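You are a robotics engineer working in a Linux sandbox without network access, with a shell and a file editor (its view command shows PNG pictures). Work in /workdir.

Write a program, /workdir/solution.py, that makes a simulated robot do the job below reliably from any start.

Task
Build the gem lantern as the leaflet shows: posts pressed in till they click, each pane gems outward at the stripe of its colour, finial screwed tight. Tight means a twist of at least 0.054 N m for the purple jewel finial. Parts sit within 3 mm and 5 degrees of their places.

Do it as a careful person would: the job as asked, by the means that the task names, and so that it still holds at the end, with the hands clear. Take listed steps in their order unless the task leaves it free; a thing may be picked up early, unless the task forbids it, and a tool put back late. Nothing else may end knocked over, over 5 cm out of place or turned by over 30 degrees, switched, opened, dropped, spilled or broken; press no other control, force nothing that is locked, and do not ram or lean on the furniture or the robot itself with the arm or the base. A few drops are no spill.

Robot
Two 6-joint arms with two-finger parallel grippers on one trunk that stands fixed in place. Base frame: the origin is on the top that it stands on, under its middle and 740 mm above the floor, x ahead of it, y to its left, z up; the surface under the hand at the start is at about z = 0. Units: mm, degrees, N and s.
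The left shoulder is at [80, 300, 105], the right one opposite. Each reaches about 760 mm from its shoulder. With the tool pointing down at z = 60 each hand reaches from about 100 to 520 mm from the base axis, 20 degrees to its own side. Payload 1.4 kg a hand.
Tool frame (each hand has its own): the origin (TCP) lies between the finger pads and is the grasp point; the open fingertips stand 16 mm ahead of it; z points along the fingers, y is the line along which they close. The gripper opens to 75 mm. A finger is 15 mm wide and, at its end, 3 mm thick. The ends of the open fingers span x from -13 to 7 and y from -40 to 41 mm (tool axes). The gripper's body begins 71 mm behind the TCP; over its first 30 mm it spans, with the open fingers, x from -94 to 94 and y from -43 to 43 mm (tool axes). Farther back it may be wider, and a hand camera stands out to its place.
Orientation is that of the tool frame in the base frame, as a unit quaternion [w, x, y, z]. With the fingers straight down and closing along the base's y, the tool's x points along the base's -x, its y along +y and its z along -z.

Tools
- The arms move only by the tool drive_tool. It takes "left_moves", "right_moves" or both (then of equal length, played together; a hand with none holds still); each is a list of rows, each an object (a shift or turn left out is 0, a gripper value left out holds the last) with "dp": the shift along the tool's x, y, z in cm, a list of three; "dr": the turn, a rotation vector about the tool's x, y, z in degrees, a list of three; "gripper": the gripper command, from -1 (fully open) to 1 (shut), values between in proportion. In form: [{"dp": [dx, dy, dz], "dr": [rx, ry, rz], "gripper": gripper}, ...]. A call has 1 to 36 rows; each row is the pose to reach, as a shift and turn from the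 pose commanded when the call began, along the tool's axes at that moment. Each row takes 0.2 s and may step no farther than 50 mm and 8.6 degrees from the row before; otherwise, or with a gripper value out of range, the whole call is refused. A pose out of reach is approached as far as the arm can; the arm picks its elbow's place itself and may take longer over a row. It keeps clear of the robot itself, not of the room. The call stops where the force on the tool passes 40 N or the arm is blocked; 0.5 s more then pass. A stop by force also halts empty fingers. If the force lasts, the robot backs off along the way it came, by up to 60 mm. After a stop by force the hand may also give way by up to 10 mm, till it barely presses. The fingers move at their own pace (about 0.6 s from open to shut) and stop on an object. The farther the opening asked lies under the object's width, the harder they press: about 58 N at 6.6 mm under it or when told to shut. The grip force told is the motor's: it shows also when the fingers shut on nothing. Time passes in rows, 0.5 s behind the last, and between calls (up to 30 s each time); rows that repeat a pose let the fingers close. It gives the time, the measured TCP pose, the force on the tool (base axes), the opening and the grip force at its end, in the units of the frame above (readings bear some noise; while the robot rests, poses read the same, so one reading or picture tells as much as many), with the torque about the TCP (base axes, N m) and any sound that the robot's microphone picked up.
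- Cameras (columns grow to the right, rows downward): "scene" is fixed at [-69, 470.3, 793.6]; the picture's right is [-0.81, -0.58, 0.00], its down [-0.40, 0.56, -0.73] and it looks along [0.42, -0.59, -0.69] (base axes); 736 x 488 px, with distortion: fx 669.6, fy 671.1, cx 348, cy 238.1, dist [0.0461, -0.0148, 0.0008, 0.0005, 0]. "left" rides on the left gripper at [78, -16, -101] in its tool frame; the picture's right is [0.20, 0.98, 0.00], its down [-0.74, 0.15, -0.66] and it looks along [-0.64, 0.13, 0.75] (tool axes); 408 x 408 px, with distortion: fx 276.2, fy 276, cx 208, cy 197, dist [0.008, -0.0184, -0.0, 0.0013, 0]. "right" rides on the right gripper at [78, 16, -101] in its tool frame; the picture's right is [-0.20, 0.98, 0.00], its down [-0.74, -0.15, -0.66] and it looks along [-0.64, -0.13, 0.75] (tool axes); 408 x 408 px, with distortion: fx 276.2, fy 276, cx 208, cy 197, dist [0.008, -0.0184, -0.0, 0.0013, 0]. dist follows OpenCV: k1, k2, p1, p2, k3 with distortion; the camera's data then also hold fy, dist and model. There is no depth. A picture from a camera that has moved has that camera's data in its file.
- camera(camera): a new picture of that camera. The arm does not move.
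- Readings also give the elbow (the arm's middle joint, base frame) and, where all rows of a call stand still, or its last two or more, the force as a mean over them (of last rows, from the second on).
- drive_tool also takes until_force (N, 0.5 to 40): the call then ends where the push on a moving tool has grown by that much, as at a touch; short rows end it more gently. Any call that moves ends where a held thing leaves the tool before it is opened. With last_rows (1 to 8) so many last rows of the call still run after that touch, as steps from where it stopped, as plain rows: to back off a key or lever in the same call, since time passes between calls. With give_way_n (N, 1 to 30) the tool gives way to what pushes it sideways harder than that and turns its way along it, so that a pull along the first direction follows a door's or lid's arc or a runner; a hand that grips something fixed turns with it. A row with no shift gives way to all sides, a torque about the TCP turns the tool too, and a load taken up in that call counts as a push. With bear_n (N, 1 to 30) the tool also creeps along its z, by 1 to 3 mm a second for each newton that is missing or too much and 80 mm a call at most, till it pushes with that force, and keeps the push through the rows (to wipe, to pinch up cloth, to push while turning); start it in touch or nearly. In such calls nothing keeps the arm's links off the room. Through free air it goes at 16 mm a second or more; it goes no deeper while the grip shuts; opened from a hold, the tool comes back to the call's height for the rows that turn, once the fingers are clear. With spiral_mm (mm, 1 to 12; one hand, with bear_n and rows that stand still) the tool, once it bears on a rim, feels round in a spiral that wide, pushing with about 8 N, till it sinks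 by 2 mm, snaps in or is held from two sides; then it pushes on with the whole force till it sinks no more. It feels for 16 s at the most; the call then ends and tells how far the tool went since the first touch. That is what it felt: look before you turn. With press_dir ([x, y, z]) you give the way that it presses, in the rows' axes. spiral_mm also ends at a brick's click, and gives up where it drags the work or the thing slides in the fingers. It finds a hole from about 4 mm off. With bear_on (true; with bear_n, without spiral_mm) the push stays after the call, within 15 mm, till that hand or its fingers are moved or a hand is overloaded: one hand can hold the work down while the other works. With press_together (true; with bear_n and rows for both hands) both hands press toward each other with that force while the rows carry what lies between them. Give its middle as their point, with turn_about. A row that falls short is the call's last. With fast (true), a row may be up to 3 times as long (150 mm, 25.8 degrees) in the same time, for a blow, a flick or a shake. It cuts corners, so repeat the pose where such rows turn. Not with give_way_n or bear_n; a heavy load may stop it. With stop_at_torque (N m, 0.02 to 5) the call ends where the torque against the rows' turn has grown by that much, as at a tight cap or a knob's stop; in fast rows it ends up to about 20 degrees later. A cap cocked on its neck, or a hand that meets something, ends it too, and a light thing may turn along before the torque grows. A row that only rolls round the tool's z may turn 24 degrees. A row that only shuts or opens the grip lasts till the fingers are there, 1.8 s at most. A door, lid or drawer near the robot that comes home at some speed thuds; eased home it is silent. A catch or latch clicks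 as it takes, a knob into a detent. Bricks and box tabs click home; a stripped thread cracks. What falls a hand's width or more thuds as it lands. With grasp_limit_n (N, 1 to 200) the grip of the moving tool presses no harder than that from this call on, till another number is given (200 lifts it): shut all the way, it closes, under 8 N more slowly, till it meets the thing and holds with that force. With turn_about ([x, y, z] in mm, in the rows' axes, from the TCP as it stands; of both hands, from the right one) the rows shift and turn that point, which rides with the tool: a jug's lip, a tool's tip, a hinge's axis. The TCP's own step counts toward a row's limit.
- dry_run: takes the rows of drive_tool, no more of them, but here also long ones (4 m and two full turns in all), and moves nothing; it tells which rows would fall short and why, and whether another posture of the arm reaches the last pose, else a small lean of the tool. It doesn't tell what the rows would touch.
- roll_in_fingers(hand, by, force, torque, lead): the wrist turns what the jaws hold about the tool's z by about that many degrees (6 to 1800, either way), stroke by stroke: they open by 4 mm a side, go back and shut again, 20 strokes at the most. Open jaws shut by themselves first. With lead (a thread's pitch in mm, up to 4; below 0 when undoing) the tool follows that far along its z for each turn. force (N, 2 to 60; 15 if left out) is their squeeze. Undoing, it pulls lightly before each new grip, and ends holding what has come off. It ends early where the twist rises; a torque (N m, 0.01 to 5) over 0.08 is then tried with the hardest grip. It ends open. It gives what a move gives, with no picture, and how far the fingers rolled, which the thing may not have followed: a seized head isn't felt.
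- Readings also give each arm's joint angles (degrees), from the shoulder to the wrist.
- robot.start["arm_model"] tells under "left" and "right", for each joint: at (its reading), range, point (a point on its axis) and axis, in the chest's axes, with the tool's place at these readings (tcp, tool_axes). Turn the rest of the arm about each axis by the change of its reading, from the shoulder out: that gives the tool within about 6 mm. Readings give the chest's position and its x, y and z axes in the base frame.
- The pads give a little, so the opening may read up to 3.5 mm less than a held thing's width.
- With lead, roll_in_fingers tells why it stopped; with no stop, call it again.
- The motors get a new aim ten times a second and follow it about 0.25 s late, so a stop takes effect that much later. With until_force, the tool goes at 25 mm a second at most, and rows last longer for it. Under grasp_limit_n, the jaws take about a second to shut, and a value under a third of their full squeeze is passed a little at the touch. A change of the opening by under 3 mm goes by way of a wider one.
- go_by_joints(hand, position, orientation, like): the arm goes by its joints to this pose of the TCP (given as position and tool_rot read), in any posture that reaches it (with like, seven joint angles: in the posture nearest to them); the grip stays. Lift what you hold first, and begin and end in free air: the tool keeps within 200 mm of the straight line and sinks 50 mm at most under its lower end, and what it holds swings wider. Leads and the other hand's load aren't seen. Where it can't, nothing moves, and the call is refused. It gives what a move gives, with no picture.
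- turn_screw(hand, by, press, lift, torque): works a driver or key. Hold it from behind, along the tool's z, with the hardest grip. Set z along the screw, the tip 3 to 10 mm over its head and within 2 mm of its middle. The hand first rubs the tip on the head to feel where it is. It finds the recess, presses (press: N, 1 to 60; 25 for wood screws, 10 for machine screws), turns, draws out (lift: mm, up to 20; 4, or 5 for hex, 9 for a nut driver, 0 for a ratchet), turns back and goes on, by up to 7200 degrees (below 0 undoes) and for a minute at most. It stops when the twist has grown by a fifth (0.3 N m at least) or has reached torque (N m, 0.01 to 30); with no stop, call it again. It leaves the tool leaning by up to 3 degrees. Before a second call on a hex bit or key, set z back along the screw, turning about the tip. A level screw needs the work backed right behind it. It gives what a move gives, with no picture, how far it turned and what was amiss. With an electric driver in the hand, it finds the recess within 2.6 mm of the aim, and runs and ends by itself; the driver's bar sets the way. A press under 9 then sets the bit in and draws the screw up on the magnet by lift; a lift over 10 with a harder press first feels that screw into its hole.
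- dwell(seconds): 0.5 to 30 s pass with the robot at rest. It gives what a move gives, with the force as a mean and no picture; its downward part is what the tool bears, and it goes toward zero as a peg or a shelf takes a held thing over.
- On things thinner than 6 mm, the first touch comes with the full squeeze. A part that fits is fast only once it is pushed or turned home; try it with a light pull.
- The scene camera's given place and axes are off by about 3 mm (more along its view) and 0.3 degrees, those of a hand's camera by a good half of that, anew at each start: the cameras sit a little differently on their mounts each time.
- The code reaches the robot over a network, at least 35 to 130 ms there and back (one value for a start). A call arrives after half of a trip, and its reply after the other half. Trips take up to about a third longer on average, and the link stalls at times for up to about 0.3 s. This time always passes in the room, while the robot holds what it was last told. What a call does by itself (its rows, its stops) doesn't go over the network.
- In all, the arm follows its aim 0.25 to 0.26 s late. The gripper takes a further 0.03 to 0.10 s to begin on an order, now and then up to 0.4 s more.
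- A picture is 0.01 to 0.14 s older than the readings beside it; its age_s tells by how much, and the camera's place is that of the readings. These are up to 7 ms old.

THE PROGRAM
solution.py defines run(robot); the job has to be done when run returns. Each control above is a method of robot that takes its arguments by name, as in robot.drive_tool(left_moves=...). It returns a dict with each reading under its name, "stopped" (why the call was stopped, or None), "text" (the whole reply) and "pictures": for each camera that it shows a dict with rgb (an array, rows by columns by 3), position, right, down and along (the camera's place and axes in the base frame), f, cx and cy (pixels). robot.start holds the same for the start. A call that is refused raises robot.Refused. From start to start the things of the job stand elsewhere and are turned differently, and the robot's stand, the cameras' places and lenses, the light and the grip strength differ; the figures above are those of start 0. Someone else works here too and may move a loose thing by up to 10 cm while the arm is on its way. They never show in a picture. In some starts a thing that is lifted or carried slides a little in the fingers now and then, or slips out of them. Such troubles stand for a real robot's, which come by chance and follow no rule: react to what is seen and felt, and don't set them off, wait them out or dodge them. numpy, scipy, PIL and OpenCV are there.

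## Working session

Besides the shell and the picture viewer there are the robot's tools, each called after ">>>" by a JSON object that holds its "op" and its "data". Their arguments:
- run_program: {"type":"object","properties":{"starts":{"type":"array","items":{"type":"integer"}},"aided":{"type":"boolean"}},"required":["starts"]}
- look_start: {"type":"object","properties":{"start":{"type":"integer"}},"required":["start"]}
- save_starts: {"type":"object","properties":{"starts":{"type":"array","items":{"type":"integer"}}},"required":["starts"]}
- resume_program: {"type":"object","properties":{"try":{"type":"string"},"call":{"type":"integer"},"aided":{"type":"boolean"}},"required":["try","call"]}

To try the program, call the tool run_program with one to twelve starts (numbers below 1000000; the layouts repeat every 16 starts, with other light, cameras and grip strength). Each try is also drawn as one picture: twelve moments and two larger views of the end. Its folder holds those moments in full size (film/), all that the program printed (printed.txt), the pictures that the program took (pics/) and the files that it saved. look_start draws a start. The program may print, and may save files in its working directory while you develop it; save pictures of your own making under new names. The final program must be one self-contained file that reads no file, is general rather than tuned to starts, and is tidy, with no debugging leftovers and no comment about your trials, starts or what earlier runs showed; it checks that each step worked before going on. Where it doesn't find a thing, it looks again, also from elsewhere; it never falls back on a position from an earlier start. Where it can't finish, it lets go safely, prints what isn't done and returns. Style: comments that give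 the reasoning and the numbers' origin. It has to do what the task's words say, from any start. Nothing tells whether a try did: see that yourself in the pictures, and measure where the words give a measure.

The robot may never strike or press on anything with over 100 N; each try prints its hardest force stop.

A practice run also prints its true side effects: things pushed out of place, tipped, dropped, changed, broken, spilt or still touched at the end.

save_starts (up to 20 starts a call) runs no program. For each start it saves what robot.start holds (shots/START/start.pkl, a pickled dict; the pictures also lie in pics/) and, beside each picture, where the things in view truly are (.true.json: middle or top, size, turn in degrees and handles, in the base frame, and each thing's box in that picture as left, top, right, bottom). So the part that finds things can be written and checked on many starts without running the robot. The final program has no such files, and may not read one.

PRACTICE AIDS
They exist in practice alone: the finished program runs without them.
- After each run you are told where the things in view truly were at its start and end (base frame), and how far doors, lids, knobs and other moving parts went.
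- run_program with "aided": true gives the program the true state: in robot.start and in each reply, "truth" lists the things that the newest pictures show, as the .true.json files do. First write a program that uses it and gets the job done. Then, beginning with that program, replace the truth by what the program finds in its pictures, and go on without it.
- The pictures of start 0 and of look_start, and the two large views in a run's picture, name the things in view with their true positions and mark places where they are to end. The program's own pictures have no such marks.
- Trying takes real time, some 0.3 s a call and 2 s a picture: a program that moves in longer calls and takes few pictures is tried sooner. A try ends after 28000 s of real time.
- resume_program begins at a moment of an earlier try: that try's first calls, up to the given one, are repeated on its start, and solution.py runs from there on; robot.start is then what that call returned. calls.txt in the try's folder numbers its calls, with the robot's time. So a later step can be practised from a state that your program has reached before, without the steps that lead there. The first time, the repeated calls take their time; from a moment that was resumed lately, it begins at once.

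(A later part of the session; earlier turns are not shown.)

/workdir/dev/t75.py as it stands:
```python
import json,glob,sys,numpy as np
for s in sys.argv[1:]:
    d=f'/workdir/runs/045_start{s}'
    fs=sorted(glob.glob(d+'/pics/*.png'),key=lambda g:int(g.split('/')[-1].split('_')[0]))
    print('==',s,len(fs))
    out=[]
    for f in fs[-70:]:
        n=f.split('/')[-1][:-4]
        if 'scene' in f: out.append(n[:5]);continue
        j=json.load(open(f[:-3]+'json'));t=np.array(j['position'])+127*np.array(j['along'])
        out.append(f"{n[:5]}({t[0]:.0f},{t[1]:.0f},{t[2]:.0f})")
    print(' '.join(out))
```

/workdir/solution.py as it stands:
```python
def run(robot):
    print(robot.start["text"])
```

>>> {"op": "resume_program", "data": {"try": "045_start1009", "call": 356}}

```text
start 1009: the program ran to its end; ended at 636 s after 0 calls; force stops 0; side effects: none; picture: runs/046_start1009/film.png
truly, at the start (base frame, mm): battery candle middle [426.0, -183.0, 38.0], turned 34.0 degrees; blue gem pane middle [403.0, 105.0, 58.0], turned -90.0 degrees; yellow gem pane middle [403.0, -15.0, 58.0], turned -90.0 degrees; green gem pane middle [403.0, -395.0, 58.0], turned -90.0 degrees; red gem pane middle [403.0, -515.0, 58.0], turned -90.0 degrees; black lantern roof middle [164.0, -487.0, 37.0], turned -64.0 degrees; grooved corner post middle [260.0, 110.0, 70.0], turned -90.0 degrees; grooved corner post middle [260.0, 60.0, 70.0], turned -90.0 degrees; grooved corner post middle [260.0, 10.0, 70.0], turned -90.0 degrees; grooved corner post middle [260.0, -40.0, 70.0], turned -90.0 degrees; purple jewel finial middle [307.0, -572.0, 25.0], turned 126.0 degrees; white washing basket middle [415.0, 340.0, 30.0], turned -90.0 degrees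; pink t-shirt middle [314.0, 335.0, 36.0], its own corners (two of the hem, then the upper outer ends) [[307.0, 399.0, 5.0], [294.0, 367.0, 6.0], [333.0, 257.0, 5.0], [282.0, 413.0, 6.0]], the middle of its top edge [346.0, 394.0, 37.0], 20% lying open; black lantern plinth middle [310.0, -205.0, 21.0], turned -90.0 degrees; lantern project board middle [345.0, -205.0, 16.0], turned -90.0 degrees; yellow t-shirt middle [558.0, 335.0, 36.0], its own corners (two of the hem, then the upper outer ends) [[551.0, 399.0, 5.0], [538.0, 367.0, 6.0], [577.0, 257.0, 5.0], [526.0, 413.0, 6.0]], the middle of its top edge [590.0, 394.0, 37.0], 20% lying open
truly, at the end (base frame, mm): black lantern roof middle [310.0, -205.0, 156.0], turned 90.0 degrees; grooved corner post middle [265.0, -160.0, 77.0], turned -180.0 degrees; grooved corner post middle [265.0, -250.0, 77.0], turned 179.0 degrees; purple jewel finial middle [334.0, -532.0, 25.0], turned 138.0 degrees; black lantern plinth middle [310.0, -205.0, 21.0], turned -90.0 degrees; lantern project board middle [345.0, -205.0, 16.0], turned -90.0 degrees; gem lantern leaflet middle [647.0, -264.0, 133.0], turned -93.0 degrees; pink t-shirt middle [314.0, 335.0, 36.0], its own corners (two of the hem, then the upper outer ends) [[307.0, 399.0, 5.0], [294.0, 367.0, 6.0], [333.0, 257.0, 5.0], [282.0, 413.0, 6.0]], the middle of its top edge [346.0, 394.0, 37.0], 20% lying open; white washing basket middle [415.0, 340.0, 30.0], turned -90.0 degrees
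time_s: 636.2
left_position: [220.9, 394.6, 323.3]
left_tool_rot: [0.447, -0.233, 0.855, 0.123]
left_contact_force: [1.7, -0.7, 0.6]
left_ft_torque: [0.01, 0.03, 0.0]
left_width: 16.2
left_gripper_force: 0.0
left_joint angles: [-30.2, -40.4, 0.0, 95.2, 70.0, 90.3, 0.2]
left_elbow: [-69.1, 225.6, 304.2]
right_position: [378.1, -428.1, 141.9]
right_tool_rot: [0.181, 0.177, 0.967, -0.025]
right_contact_force: [-0.9, -0.7, -0.2]
right_ft_torque: [0.05, -0.04, 0.0]
right_width: 0.6
right_gripper_force: 0.1
right_joint angles: [-22.5, 5.7, 0.0, 94.8, 58.5, 88.5, -1.5]
right_elbow: [103.2, -317.4, 366.1]
right joints allow a turn about the tool's z of: [120.0, -120.0]
chest position: [0.0, 0.1, 104.9]
chest axes: [[1.0, 0.0001, 0.0], [-0.0001, 1.0, 0.0], [0.0, 0.0, 1.0]]
stopped in row 9 (right hand): the held thing left the tool; the commanded pose is now the measured one
```

>>> {"op": "resume_program", "data": {"try": "045_start1017", "call": 339}}

```text
start 1017: the program ran to its end; ended at 620 s after 0 calls; force stops 0; side effects: none; picture: runs/047_start1017/film.png
truly, at the start (base frame, mm): battery candle middle [468.0, -86.0, 38.0], turned 178.0 degrees; blue gem pane middle [403.0, 105.0, 58.0], turned -90.0 degrees; yellow gem pane middle [403.0, -15.0, 58.0], turned -90.0 degrees; green gem pane middle [403.0, -395.0, 58.0], turned -90.0 degrees; red gem pane middle [403.0, -515.0, 58.0], turned -90.0 degrees; black lantern roof middle [233.0, -427.0, 40.0], turned 45.0 degrees; grooved corner post middle [260.0, 110.0, 70.0], turned -90.0 degrees; grooved corner post middle [260.0, 60.0, 70.0], turned -90.0 degrees; grooved corner post middle [260.0, 10.0, 70.0], turned -90.0 degrees; grooved corner post middle [260.0, -40.0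, 70.0], turned -90.0 degrees; purple jewel finial middle [297.0, -644.0, 16.0], turned 155.0 degrees; white washing basket middle [415.0, 340.0, 30.0], turned -90.0 degrees; pink t-shirt middle [314.0, 335.0, 36.0], its own corners (two of the hem, then the upper outer ends) [[307.0, 399.0, 5.0], [294.0, 367.0, 6.0], [333.0, 257.0, 5.0], [282.0, 413.0, 6.0]], the middle of its top edge [346.0, 394.0, 37.0], 20% lying open; black lantern plinth middle [310.0, -205.0, 21.0], turned -90.0 degrees; lantern project board middle [345.0, -205.0, 16.0], turned -90.0 degrees; yellow t-shirt middle [558.0, 335.0, 36.0], its own corners (two of the hem, then the upper outer ends) [[551.0, 399.0, 5.0], [538.0, 367.0, 6.0], [577.0, 257.0, 5.0], [526.0, 413.0, 6.0]], the middle of its top edge [590.0, 394.0, 37.0], 20% lying open
truly, at the end (base frame, mm): red gem pane middle [264.0, -205.0, 82.0], turned -90.0 degrees; black lantern roof middle [309.0, -205.0, 156.0], turned 90.0 degrees; grooved corner post middle [265.0, -160.0, 77.0], turned -179.0 degrees; grooved corner post middle [355.0, -160.0, 77.0], turned -180.0 degrees; grooved corner post middle [264.0, -250.0, 77.0], turned 179.0 degrees; purple jewel finial middle [297.0, -644.0, 16.0], turned 153.0 degrees; pink t-shirt middle [314.0, 335.0, 36.0], its own corners (two of the hem, then the upper outer ends) [[307.0, 399.0, 5.0], [294.0, 367.0, 6.0], [333.0, 257.0, 5.0], [282.0, 413.0, 6.0]], the middle of its top edge [346.0, 394.0, 37.0], 20% lying open; white washing basket middle [415.0, 340.0, 30.0], turned -90.0 degrees; black lantern plinth middle [309.0, -205.0, 21.0], turned -90.0 degrees
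time_s: 620.3
left_position: [221.3, 393.2, 321.4]
left_tool_rot: [0.443, -0.234, 0.857, 0.121]
left_contact_force: [-0.8, 0.6, 0.6]
left_mean force: [0.43, 0.06, 0.17]
left_ft_torque: [-0.02, 0.04, -0.01]
left_width: 16.5
left_gripper_force: 0.1
left_joint angles: [-29.4, -40.2, 0.0, 95.3, 70.3, 90.9, 0.7]
left_elbow: [-71.9, 227.3, 307.9]
right_position: [298.3, -643.2, 52.9]
right_tool_rot: [0.192, 0.171, 0.966, -0.033]
right_contact_force: [-0.5, 0.0, -0.4]
right_mean force: [1.29, -0.76, -0.13]
right_ft_torque: [0.01, -0.02, 0.02]
right_width: 0.0
right_gripper_force: 0.1
right_joint angles: [-57.1, 24.5, 0.0, 91.1, 46.2, 76.6, -34.9]
right_elbow: [129.7, -406.2, 343.0]
right joints allow a turn about the tool's z of: [160.0, -80.0]
chest position: [-0.1, -0.1, 104.9]
chest axes: [[1.0, 0.0, 0.0], [0.0, 1.0, 0.0], [0.0, 0.0, 1.0]]
stopped in row 10 (right hand): the held thing left the tool; the commanded pose is now the measured one
```

```bash
cd /workdir && cp tmp/solution_045.py solution.py && md5sum solution.py runs/045_start1019/solution.py && ls -d runs/*start102[0-3] shots/102[0-3] 2>&1 | head
```

```text
3495417fca4c51832ffcd6752383d964  solution.py
3495417fca4c51832ffcd6752383d964  runs/045_start1019/solution.py
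ls: cannot access 'runs/*start102[0-3]': No such file or directory
ls: cannot access 'shots/102[0-3]': No such file or directory
```

>>> {"op": "run_program", "data": {"starts": [1020,1021,1022,1023]}}

```text
start 1020: the program ran to its end; ended at 1000 s after 488 calls; force stops 0; side effects: none; picture: runs/048_start1020/film.png
truly, at the start (base frame, mm): battery candle middle [227.0, 153.0, 38.0], turned -175.0 degrees; blue gem pane middle [403.0, 355.0, 58.0], turned -90.0 degrees; yellow gem pane middle [403.0, 235.0, 58.0], turned -90.0 degrees; green gem pane middle [403.0, -145.0, 58.0], turned -90.0 degrees; red gem pane middle [403.0, -265.0, 58.0], turned -90.0 degrees; black lantern roof middle [260.0, -177.0, 40.0], turned -79.0 degrees; grooved corner post middle [260.0, 360.0, 70.0], turned -90.0 degrees; grooved corner post middle [260.0, 310.0, 70.0], turned -90.0 degrees; grooved corner post middle [260.0, 260.0, 70.0], turned -90.0 degrees; grooved corner post middle [260.0, 210.0, 70.0], turned -90.0 degrees; purple jewel finial middle [310.0, -366.0, 16.0], turned -127.0 degrees; lantern project board middle [345.0, 45.0, 16.0], turned -90.0 degrees; black lantern plinth middle [310.0, 45.0, 21.0], turned -90.0 degrees; white washing basket middle [415.0, 590.0, 30.0], turned -90.0 degrees; pink t-shirt middle [314.0, 585.0, 36.0], its own corners (two of the hem, then the upper outer ends) [[307.0, 649.0, 5.0], [294.0, 617.0, 6.0], [333.0, 507.0, 5.0], [282.0, 663.0, 6.0]], the middle of its top edge [346.0, 644.0, 37.0], 20% lying open; yellow t-shirt middle [558.0, 585.0, 36.0], its own corners (two of the hem, then the upper outer ends) [[551.0, 649.0, 5.0], [538.0, 617.0, 6.0], [577.0, 507.0, 5.0], [526.0, 663.0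, 6.0]], the middle of its top edge [590.0, 644.0, 37.0], 20% lying open
truly, at the end (base frame, mm): green gem pane middle [309.0, -1.0, 82.0], turned -1.0 degrees; black lantern roof middle [310.0, 46.0, 156.0], turned -1.0 degrees; grooved corner post middle [265.0, 91.0, 77.0], turned -89.0 degrees; grooved corner post middle [264.0, 1.0, 77.0], turned 179.0 degrees; grooved corner post middle [354.0, 0.0, 77.0], turned -91.0 degrees; purple jewel finial middle [310.0, 46.0, 195.0], turned 50.0 degrees; pink t-shirt middle [314.0, 585.0, 36.0], its own corners (two of the hem, then the upper outer ends) [[307.0, 649.0, 5.0], [294.0, 617.0, 6.0], [333.0, 507.0, 5.0], [282.0, 663.0, 6.0]], the middle of its top edge [346.0, 644.0, 37.0], 20% lying open; white washing basket middle [415.0, 590.0, 30.0], turned -90.0 degrees
Lost the post 3; looking for it
The finial bears a twist of 0.16 N m
Done: the lantern is built

start 1021: the program ran to its end; ended at 984 s after 472 calls; force stops 0; side effects: none; picture: runs/048_start1021/film.png
truly, at the start (base frame, mm): battery candle middle [234.0, -187.0, 38.0], turned 142.0 degrees; blue gem pane middle [403.0, 255.0, 58.0], turned -90.0 degrees; yellow gem pane middle [403.0, 135.0, 58.0], turned -90.0 degrees; green gem pane middle [403.0, -245.0, 58.0], turned -90.0 degrees; red gem pane middle [403.0, -365.0, 58.0], turned -90.0 degrees; black lantern roof middle [239.0, -346.0, 40.0], turned 17.0 degrees; grooved corner post middle [260.0, 260.0, 70.0], turned -90.0 degrees; grooved corner post middle [260.0, 210.0, 70.0], turned -90.0 degrees; grooved corner post middle [260.0, 160.0, 70.0], turned -90.0 degrees; grooved corner post middle [260.0, 110.0, 70.0], turned -90.0 degrees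; purple jewel finial middle [303.0, -501.0, 16.0], turned 171.0 degrees; white washing basket middle [415.0, 490.0, 30.0], turned -90.0 degrees; pink t-shirt middle [314.0, 485.0, 36.0], its own corners (two of the hem, then the upper outer ends) [[307.0, 549.0, 5.0], [294.0, 517.0, 6.0], [333.0, 407.0, 5.0], [282.0, 563.0, 6.0]], the middle of its top edge [346.0, 544.0, 37.0], 20% lying open; yellow t-shirt middle [558.0, 485.0, 36.0], its own corners (two of the hem, then the upper outer ends) [[551.0, 549.0, 5.0], [538.0, 517.0, 6.0], [577.0, 407.0, 5.0], [526.0, 563.0, 6.0]], the middle of its top edge [590.0, 544.0, 37.0], 20% lying open; black lantern plinth middle [310.0, -55.0, 21.0], turned -90.0 degrees; lantern project board middle [345.0, -55.0, 16.0], turned -90.0 degrees
truly, at the end (base frame, mm): blue gem pane middle [356.0, -55.0, 82.0], turned 90.0 degrees; yellow gem pane middle [310.0, -9.0, 82.0], turned 180.0 degrees; green gem pane middle [310.0, -101.0, 82.0], turned 0.0 degrees; red gem pane middle [264.0, -54.0, 82.0], turned -91.0 degrees; black lantern roof middle [310.0, -55.0, 156.0], turned 179.0 degrees; grooved corner post middle [265.0, -10.0, 77.0], turned 180.0 degrees; grooved corner post middle [355.0, -10.0, 77.0], turned -91.0 degrees; grooved corner post middle [265.0, -100.0, 77.0], turned 179.0 degrees; grooved corner post middle [355.0, -100.0, 77.0], turned -1.0 degrees; purple jewel finial middle [310.0, -55.0, 195.0], turned -58.0 degrees; pink t-shirt middle [314.0, 485.0, 36.0], its own corners (two of the hem, then the upper outer ends) [[307.0, 549.0, 5.0], [294.0, 517.0, 6.0], [333.0, 407.0, 5.0], [282.0, 563.0, 6.0]], the middle of its top edge [346.0, 544.0, 37.0], 20% lying open; white washing basket middle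 [415.0, 490.0, 30.0], turned -90.0 degrees; black lantern plinth middle [310.0, -55.0, 21.0], turned -90.0 degrees
Lost the finial; looking for it
The finial bears a twist of 0.21 N m
Done: the lantern is built

start 1022: the program ran to its end; ended at 1098 s after 339 calls; force stops 0; side effects: none; picture: runs/048_start1022/film.png
truly, at the start (base frame, mm): battery candle middle [89.0, -108.0, 29.0], turned 103.0 degrees; blue gem pane middle [403.0, 205.0, 58.0], turned -90.0 degrees; yellow gem pane middle [403.0, 85.0, 58.0], turned -90.0 degrees; green gem pane middle [403.0, -295.0, 58.0], turned -90.0 degrees; red gem pane middle [403.0, -415.0, 58.0], turned -90.0 degrees; black lantern roof middle [196.0, -378.0, 38.0], turned 91.0 degrees; grooved corner post middle [260.0, 210.0, 70.0], turned -90.0 degrees; grooved corner post middle [260.0, 160.0, 70.0], turned -90.0 degrees; grooved corner post middle [260.0, 110.0, 70.0], turned -90.0 degrees; grooved corner post middle [260.0, 60.0, 70.0], turned -90.0 degrees; purple jewel finial middle [369.0, -458.0, 25.0], turned 124.0 degrees; white washing basket middle [415.0, 440.0, 30.0], turned -90.0 degrees; pink t-shirt middle [314.0, 435.0, 36.0], its own corners (two of the hem, then the upper outer ends) [[307.0, 499.0, 5.0], [294.0, 467.0, 6.0], [333.0, 357.0, 5.0], [282.0, 513.0, 6.0]], the middle of its top edge [346.0, 494.0, 37.0], 20% lying open; yellow t-shirt middle [558.0, 435.0, 36.0], its own corners (two of the hem, then the upper outer ends) [[551.0, 499.0, 5.0], [538.0, 467.0, 6.0], [577.0, 357.0, 5.0], [526.0, 513.0, 6.0]], the middle of its top edge [590.0, 494.0, 37.0], 20% lying open; black lantern plinth middle [310.0, -105.0, 21.0], turned -90.0 degrees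; lantern project board middle [345.0, -105.0, 16.0], turned -90.0 degrees
truly, at the end (base frame, mm): battery candle middle [41.0, -161.0, 29.0], turned 104.0 degrees; blue gem pane middle [403.0, 205.0, 58.0], turned -90.0 degrees; yellow gem pane middle [403.0, 85.0, 58.0], turned -90.0 degrees; green gem pane middle [403.0, -295.0, 58.0], turned -90.0 degrees; red gem pane middle [403.0, -415.0, 58.0], turned -90.0 degrees; black lantern roof middle [196.0, -378.0, 38.0], turned 91.0 degrees; grooved corner post middle [260.0, 210.0, 70.0], turned -90.0 degrees; grooved corner post middle [260.0, 160.0, 70.0], turned -90.0 degrees; grooved corner post middle [260.0, 110.0, 70.0], turned -90.0 degrees; grooved corner post middle [260.0, 60.0, 70.0], turned -90.0 degrees; purple jewel finial middle [369.0, -458.0, 25.0], turned 124.0 degrees; pink t-shirt middle [314.0, 435.0, 36.0], its own corners (two of the hem, then the upper outer ends) [[307.0, 499.0, 5.0], [294.0, 467.0, 6.0], [333.0, 357.0, 5.0], [282.0, 513.0, 6.0]], the middle of its top edge [346.0, 494.0, 37.0], 20% lying open; white washing basket middle [415.0, 440.0, 30.0], turned -90.0 degrees; black lantern plinth middle [310.0, -105.0, 21.0], turned -90.0 degrees; yellow t-shirt middle [558.0, 435.0, 36.0], its own corners (two of the hem, then the upper outer ends) [[551.0, 499.0, 5.0], [538.0, 467.0, 6.0], [577.0, 357.0, 5.0], [526.0, 513.0, 6.0]], the middle of its top edge [590.0, 494.0, 37.0], 20% lying open
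The candle is nowhere to be seen
The candle is nowhere to be seen
The candle is nowhere to be seen
The candle is nowhere to be seen
Gave up: the candle is nowhere to be seen
Not done: candle, post 1, post 2, post 3, post 4, blue pane, yellow pane, red pane, green pane, roof, finial

start 1023: the program ran to its end; ended at 956 s after 450 calls; force stops 0; side effects: none; picture: runs/048_start1023/film.png
truly, at the start (base frame, mm): battery candle middle [424.0, -312.0, 38.0], turned -104.0 degrees; blue gem pane middle [403.0, 105.0, 58.0], turned -90.0 degrees; yellow gem pane middle [403.0, -15.0, 58.0], turned -90.0 degrees; green gem pane middle [403.0, -395.0, 58.0], turned -90.0 degrees; red gem pane middle [403.0, -515.0, 58.0], turned -90.0 degrees; black lantern roof middle [187.0, -483.0, 38.0], turned 29.0 degrees; grooved corner post middle [260.0, 110.0, 70.0], turned -90.0 degrees; grooved corner post middle [260.0, 60.0, 70.0], turned -90.0 degrees; grooved corner post middle [260.0, 10.0, 70.0], turned -90.0 degrees; grooved corner post middle [260.0, -40.0, 70.0], turned -90.0 degrees; purple jewel finial middle [284.0, -618.0, 16.0], turned 165.0 degrees; white washing basket middle [415.0, 340.0, 30.0], turned -90.0 degrees; pink t-shirt middle [314.0, 335.0, 36.0], its own corners (two of the hem, then the upper outer ends) [[307.0, 399.0, 5.0], [294.0, 367.0, 6.0], [333.0, 257.0, 5.0], [282.0, 413.0, 6.0]], the middle of its top edge [346.0, 394.0, 37.0], 20% lying open; black lantern plinth middle [310.0, -205.0, 21.0], turned -90.0 degrees; lantern project board middle [345.0, -205.0, 16.0], turned -90.0 degrees; yellow t-shirt middle [558.0, 335.0, 36.0], its own corners (two of the hem, then the upper outer ends) [[551.0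, 399.0, 5.0], [538.0, 367.0, 6.0], [577.0, 257.0, 5.0], [526.0, 413.0, 6.0]], the middle of its top edge [590.0, 394.0, 37.0], 20% lying open
truly, at the end (base frame, mm): blue gem pane middle [355.0, -205.0, 82.0], turned 90.0 degrees; yellow gem pane middle [310.0, -159.0, 82.0], turned 179.0 degrees; red gem pane middle [264.0, -205.0, 82.0], turned -90.0 degrees; black lantern roof middle [310.0, -205.0, 156.0], turned 179.0 degrees; grooved corner post middle [265.0, -160.0, 77.0], turned -1.0 degrees; grooved corner post middle [355.0, -160.0, 77.0], turned -1.0 degrees; grooved corner post middle [265.0, -250.0, 77.0], turned -90.0 degrees; purple jewel finial middle [310.0, -205.0, 195.0], turned -66.0 degrees; pink t-shirt middle [314.0, 335.0, 36.0], its own corners (two of the hem, then the upper outer ends) [[307.0, 399.0, 5.0], [294.0, 367.0, 6.0], [333.0, 257.0, 5.0], [282.0, 413.0, 6.0]], the middle of its top edge [346.0, 394.0, 37.0], 20% lying open; black lantern plinth middle [310.0, -205.0, 21.0], turned -90.0 degrees; white washing basket middle [415.0, 340.0, 30.0], turned -90.0 degrees; lantern project board middle [345.0, -205.0, 16.0], turned -90.0 degrees; yellow t-shirt middle [558.0, 335.0, 36.0], its own corners (two of the hem, then the upper outer ends) [[551.0, 399.0, 5.0], [538.0, 367.0, 6.0], [577.0, 257.0, 5.0], [526.0, 413.0, 6.0]], the middle of its top edge [590.0, 394.0, 37.0], 20% lying open
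The finial bears a twist of 0.14 N m
Done: the lantern is built
```

View /workdir/runs/048_start1022/film.png

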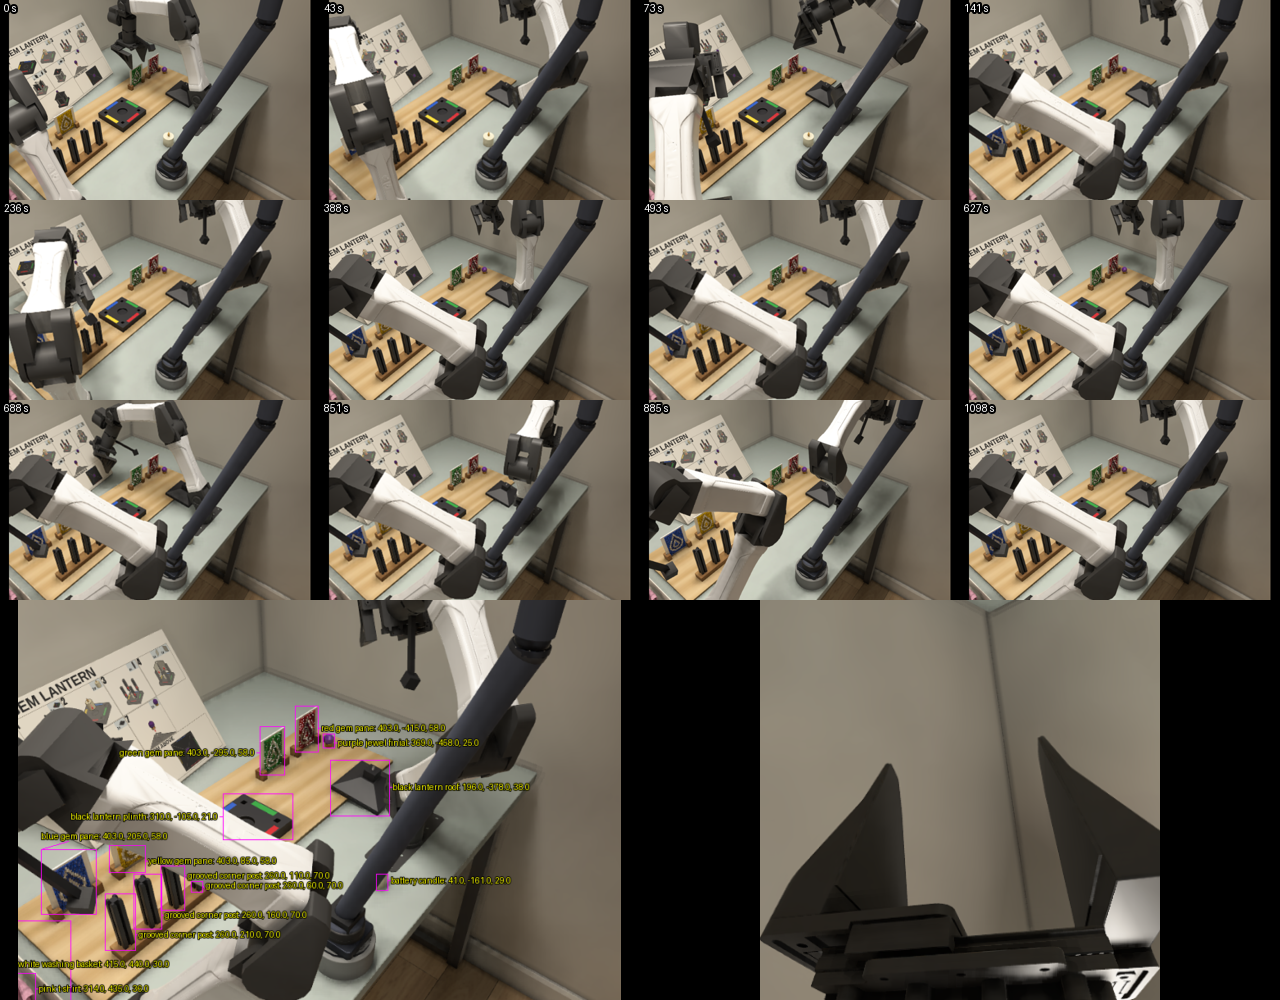

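```bash
cd /workdir && ls src dev | tr '\n' ' '; cat dev/use.sh; wc -l src/*.py; grep -n "^class \|^def \|^# ----" solution.py | awk -F'[(:]' '{printf "%s:%s; ",$1,$2}'; sed -i 's#runs/045_start{s}#runs/{s}#; s/fs\[-70:\]/fs[:60]/' dev/t75.py; python3 dev/t75.py 048_start1022
```

```text
dev: __pycache__ ck.py dg.py e30.py e31.py e32.py e40.py e41.py e42.py e43.py e44.py e60.py e61.py e62.py e63.py e64.py ed.py ex.py harness.py k.py lg.sh lib.py mont.py mv.py show.py sl.sh t1.py t10.py t11.py t12.py t13.py t14.py t15.py t16.py t17.py t18.py t19.py t2.py t20.py t21.py t22.py t23.py t3.py t30.py t31.py t32.py t33.py t34.py t35.py t36.py t36b.py t37.py t38.py t39.py t4.py t40.py t41.py t42.py t43.py t44.py t45.py t46.py t47.py t48.py t49.py t5.py t50.py t51.py t52.py t6.py t60.py t61.py t62.py t63.py t64.py t65.py t66.py t67.py t68.py t69.py t7.py t70.py t71.py t72.py t73.py t74.py t75.py t76.py t8.py t9.py tr.sh use.sh v.py variants.py  src: 00_head.py 10_geom.py 20_shapes.py 30_vision.py 40_world.py 50_room.py 60_arm.py 70_find.py 75_scout.py 80_plan.py 85_handle.py 90_screw.py 95_run.py #!/bin/bash
# use.sh [RUN N] | final : freezes src and writes solution.py
cd /workdir; rm -rf frozen; cp -r src frozen
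if [ "$1" = final ]; then cat src/*.py > solution.py
else
echo "import sys; sys.path.insert(0,'/workdir/dev')
from harness import *" > solution.py
if [ -n "$1" ]; then echo "def run(robot): resumed(robot,'$1',$2)" >> solution.py; else echo "def run(robot): session(robot,S.run)" >> solution.py; fi
fi
cat src/*.py > tmp/whole.py; python -m pyflakes tmp/whole.py 2>/dev/null || python tmp/whole.py
    19 src/00_head.py
   140 src/10_geom.py
   168 src/20_shapes.py
   184 src/30_vision.py
   307 src/40_world.py
   116 src/50_room.py
   235 src/60_arm.py
   203 src/70_find.py
   269 src/75_scout.py
   170 src/80_plan.py
   348 src/85_handle.py
   140 src/90_screw.py
   106 src/95_run.py
  2405 total
20:# ---------------------------------------------------------------- frames and arm kinematics; 29:def norm; 33:def unit; 38:def shift; 44:def turn; 51:def about; 62:def yawed; 66:def nudge; 71:def rotvec; 75:def inv; 79:def at; 83:def carry; 89:def tilt_of; 93:def yaw_of; 97:def wrap; 101:def pivot; 113:def link_frames; 127:def forward; 131:def inverse; 151:def joint_room; 160:# ---------------------------------------------------------------- shapes of the kit and the robot; 174:def log_colour; 183:class Solid; 202:def block; 206:def lathe; 213:class Shape; 249:def board_shape; 259:def plinth_shape; 268:def post_shape; 277:def pane_shape; 299:def finger_corners; 306:def padded; 311:def box_corners; 328:# ---------------------------------------------------------------- pictures; 330:class Picture; 370:def sample; 376:def cast; 401:class Edges; 512:# ---------------------------------------------------------------- what is where; 514:class Part; 531:class World; 819:# ---------------------------------------------------------------- keeping clear; 828:def hold; 833:def parked; 842:def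 hand_balls; 859:def outline_balls; 879:class Obstacles; 935:# ---------------------------------------------------------------- moving an arm; 937:class Stuck; 941:class Lost; 955:def eased; 960:def joint_path; 968:def raised; 973:def detours; 981:class Arm; 1170:# ---------------------------------------------------------------- finding things; 1172:def grid; 1177:def top_view; 1185:def plinth_in; 1222:def ring_mean; 1232:def patches_in; 1272:def over_board; 1278:def resting; 1284:def guesses_at; 1316:def spread_of; 1320:def fit; 1339:def ranked; 1343:def fits_at; 1357:def refit; 1362:def face_hue; 1376:class Scout; 1642:# ---------------------------------------------------------------- choosing hands and grasps; 1644:class Grip; 1675:def spot_of; 1682:def lift_from; 1687:def lifted; 1697:def best_lean; 1707:def grasp_costs; 1737:def best_move; 1748:def slot; 1753:def stops_for; 1784:def plan; 1812:# ---------------------------------------------------------------- picking and placing; 1819:def misfit; 1830:class Transfer; 2160:# ---------------------------------------------------------------- screwing the finial down; 2162:class Screw; 2300:# ---------------------------------------------------------------- the job; 2302:class Builder; 2397:def run; == 048_start1022 145
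000_s 000_l(401,298,142) 000_r(401,-299,136) 004_s 008_r(217,-176,236) 010_r(304,-163,186) 013_r(292,-111,171) 015_r(349,-344,227) 018_s 020_l(251,-9,237) 023_l(235,-80,178) 025_l(326,-38,164) 028_l(354,172,230) 030_s 031_s 032_s 033_s 035_r(203,-373,144) 038_r(201,-373,138) 040_s 044_s 048_r(101,-120,133) 051_r(97,-119,132) 053_r(98,-117,133) 057_s 061_r(100,-120,133) 063_r(97,-118,131) 066_r(99,-117,133) 070_l(272,16,231) 074_r(517,-165,107) 077_r(529,-226,103) 079_r(524,-197,112) 082_r(247,-238,220) 084_r(125,-123,223) 087_r(394,-102,202) 089_r(479,6,106) 092_r(501,-31,104) 094_r(485,-15,103) 098_l(126,-107,218) 102_r(413,-230,220) 104_r(524,-188,101) 107_r(537,-250,104) 109_r(533,-219,109) 113_l(244,153,228) 116_r(245,-359,221) 119_r(136,44,224) 122_l(416,155,228) 125_l(169,-202,142) 129_r(414,-366,221) 132_l(207,298,210) 135_l(498,421,166) 137_l(542,245,111) 139_l(498,335,185) 141_l(448,411,186) 144_l(481,270,131) 146_l(456,345,200) 149_r(124,125,160) 153_l(411,297,226) 156_r(267,-496,225) 158_r(114,-448,208)
```

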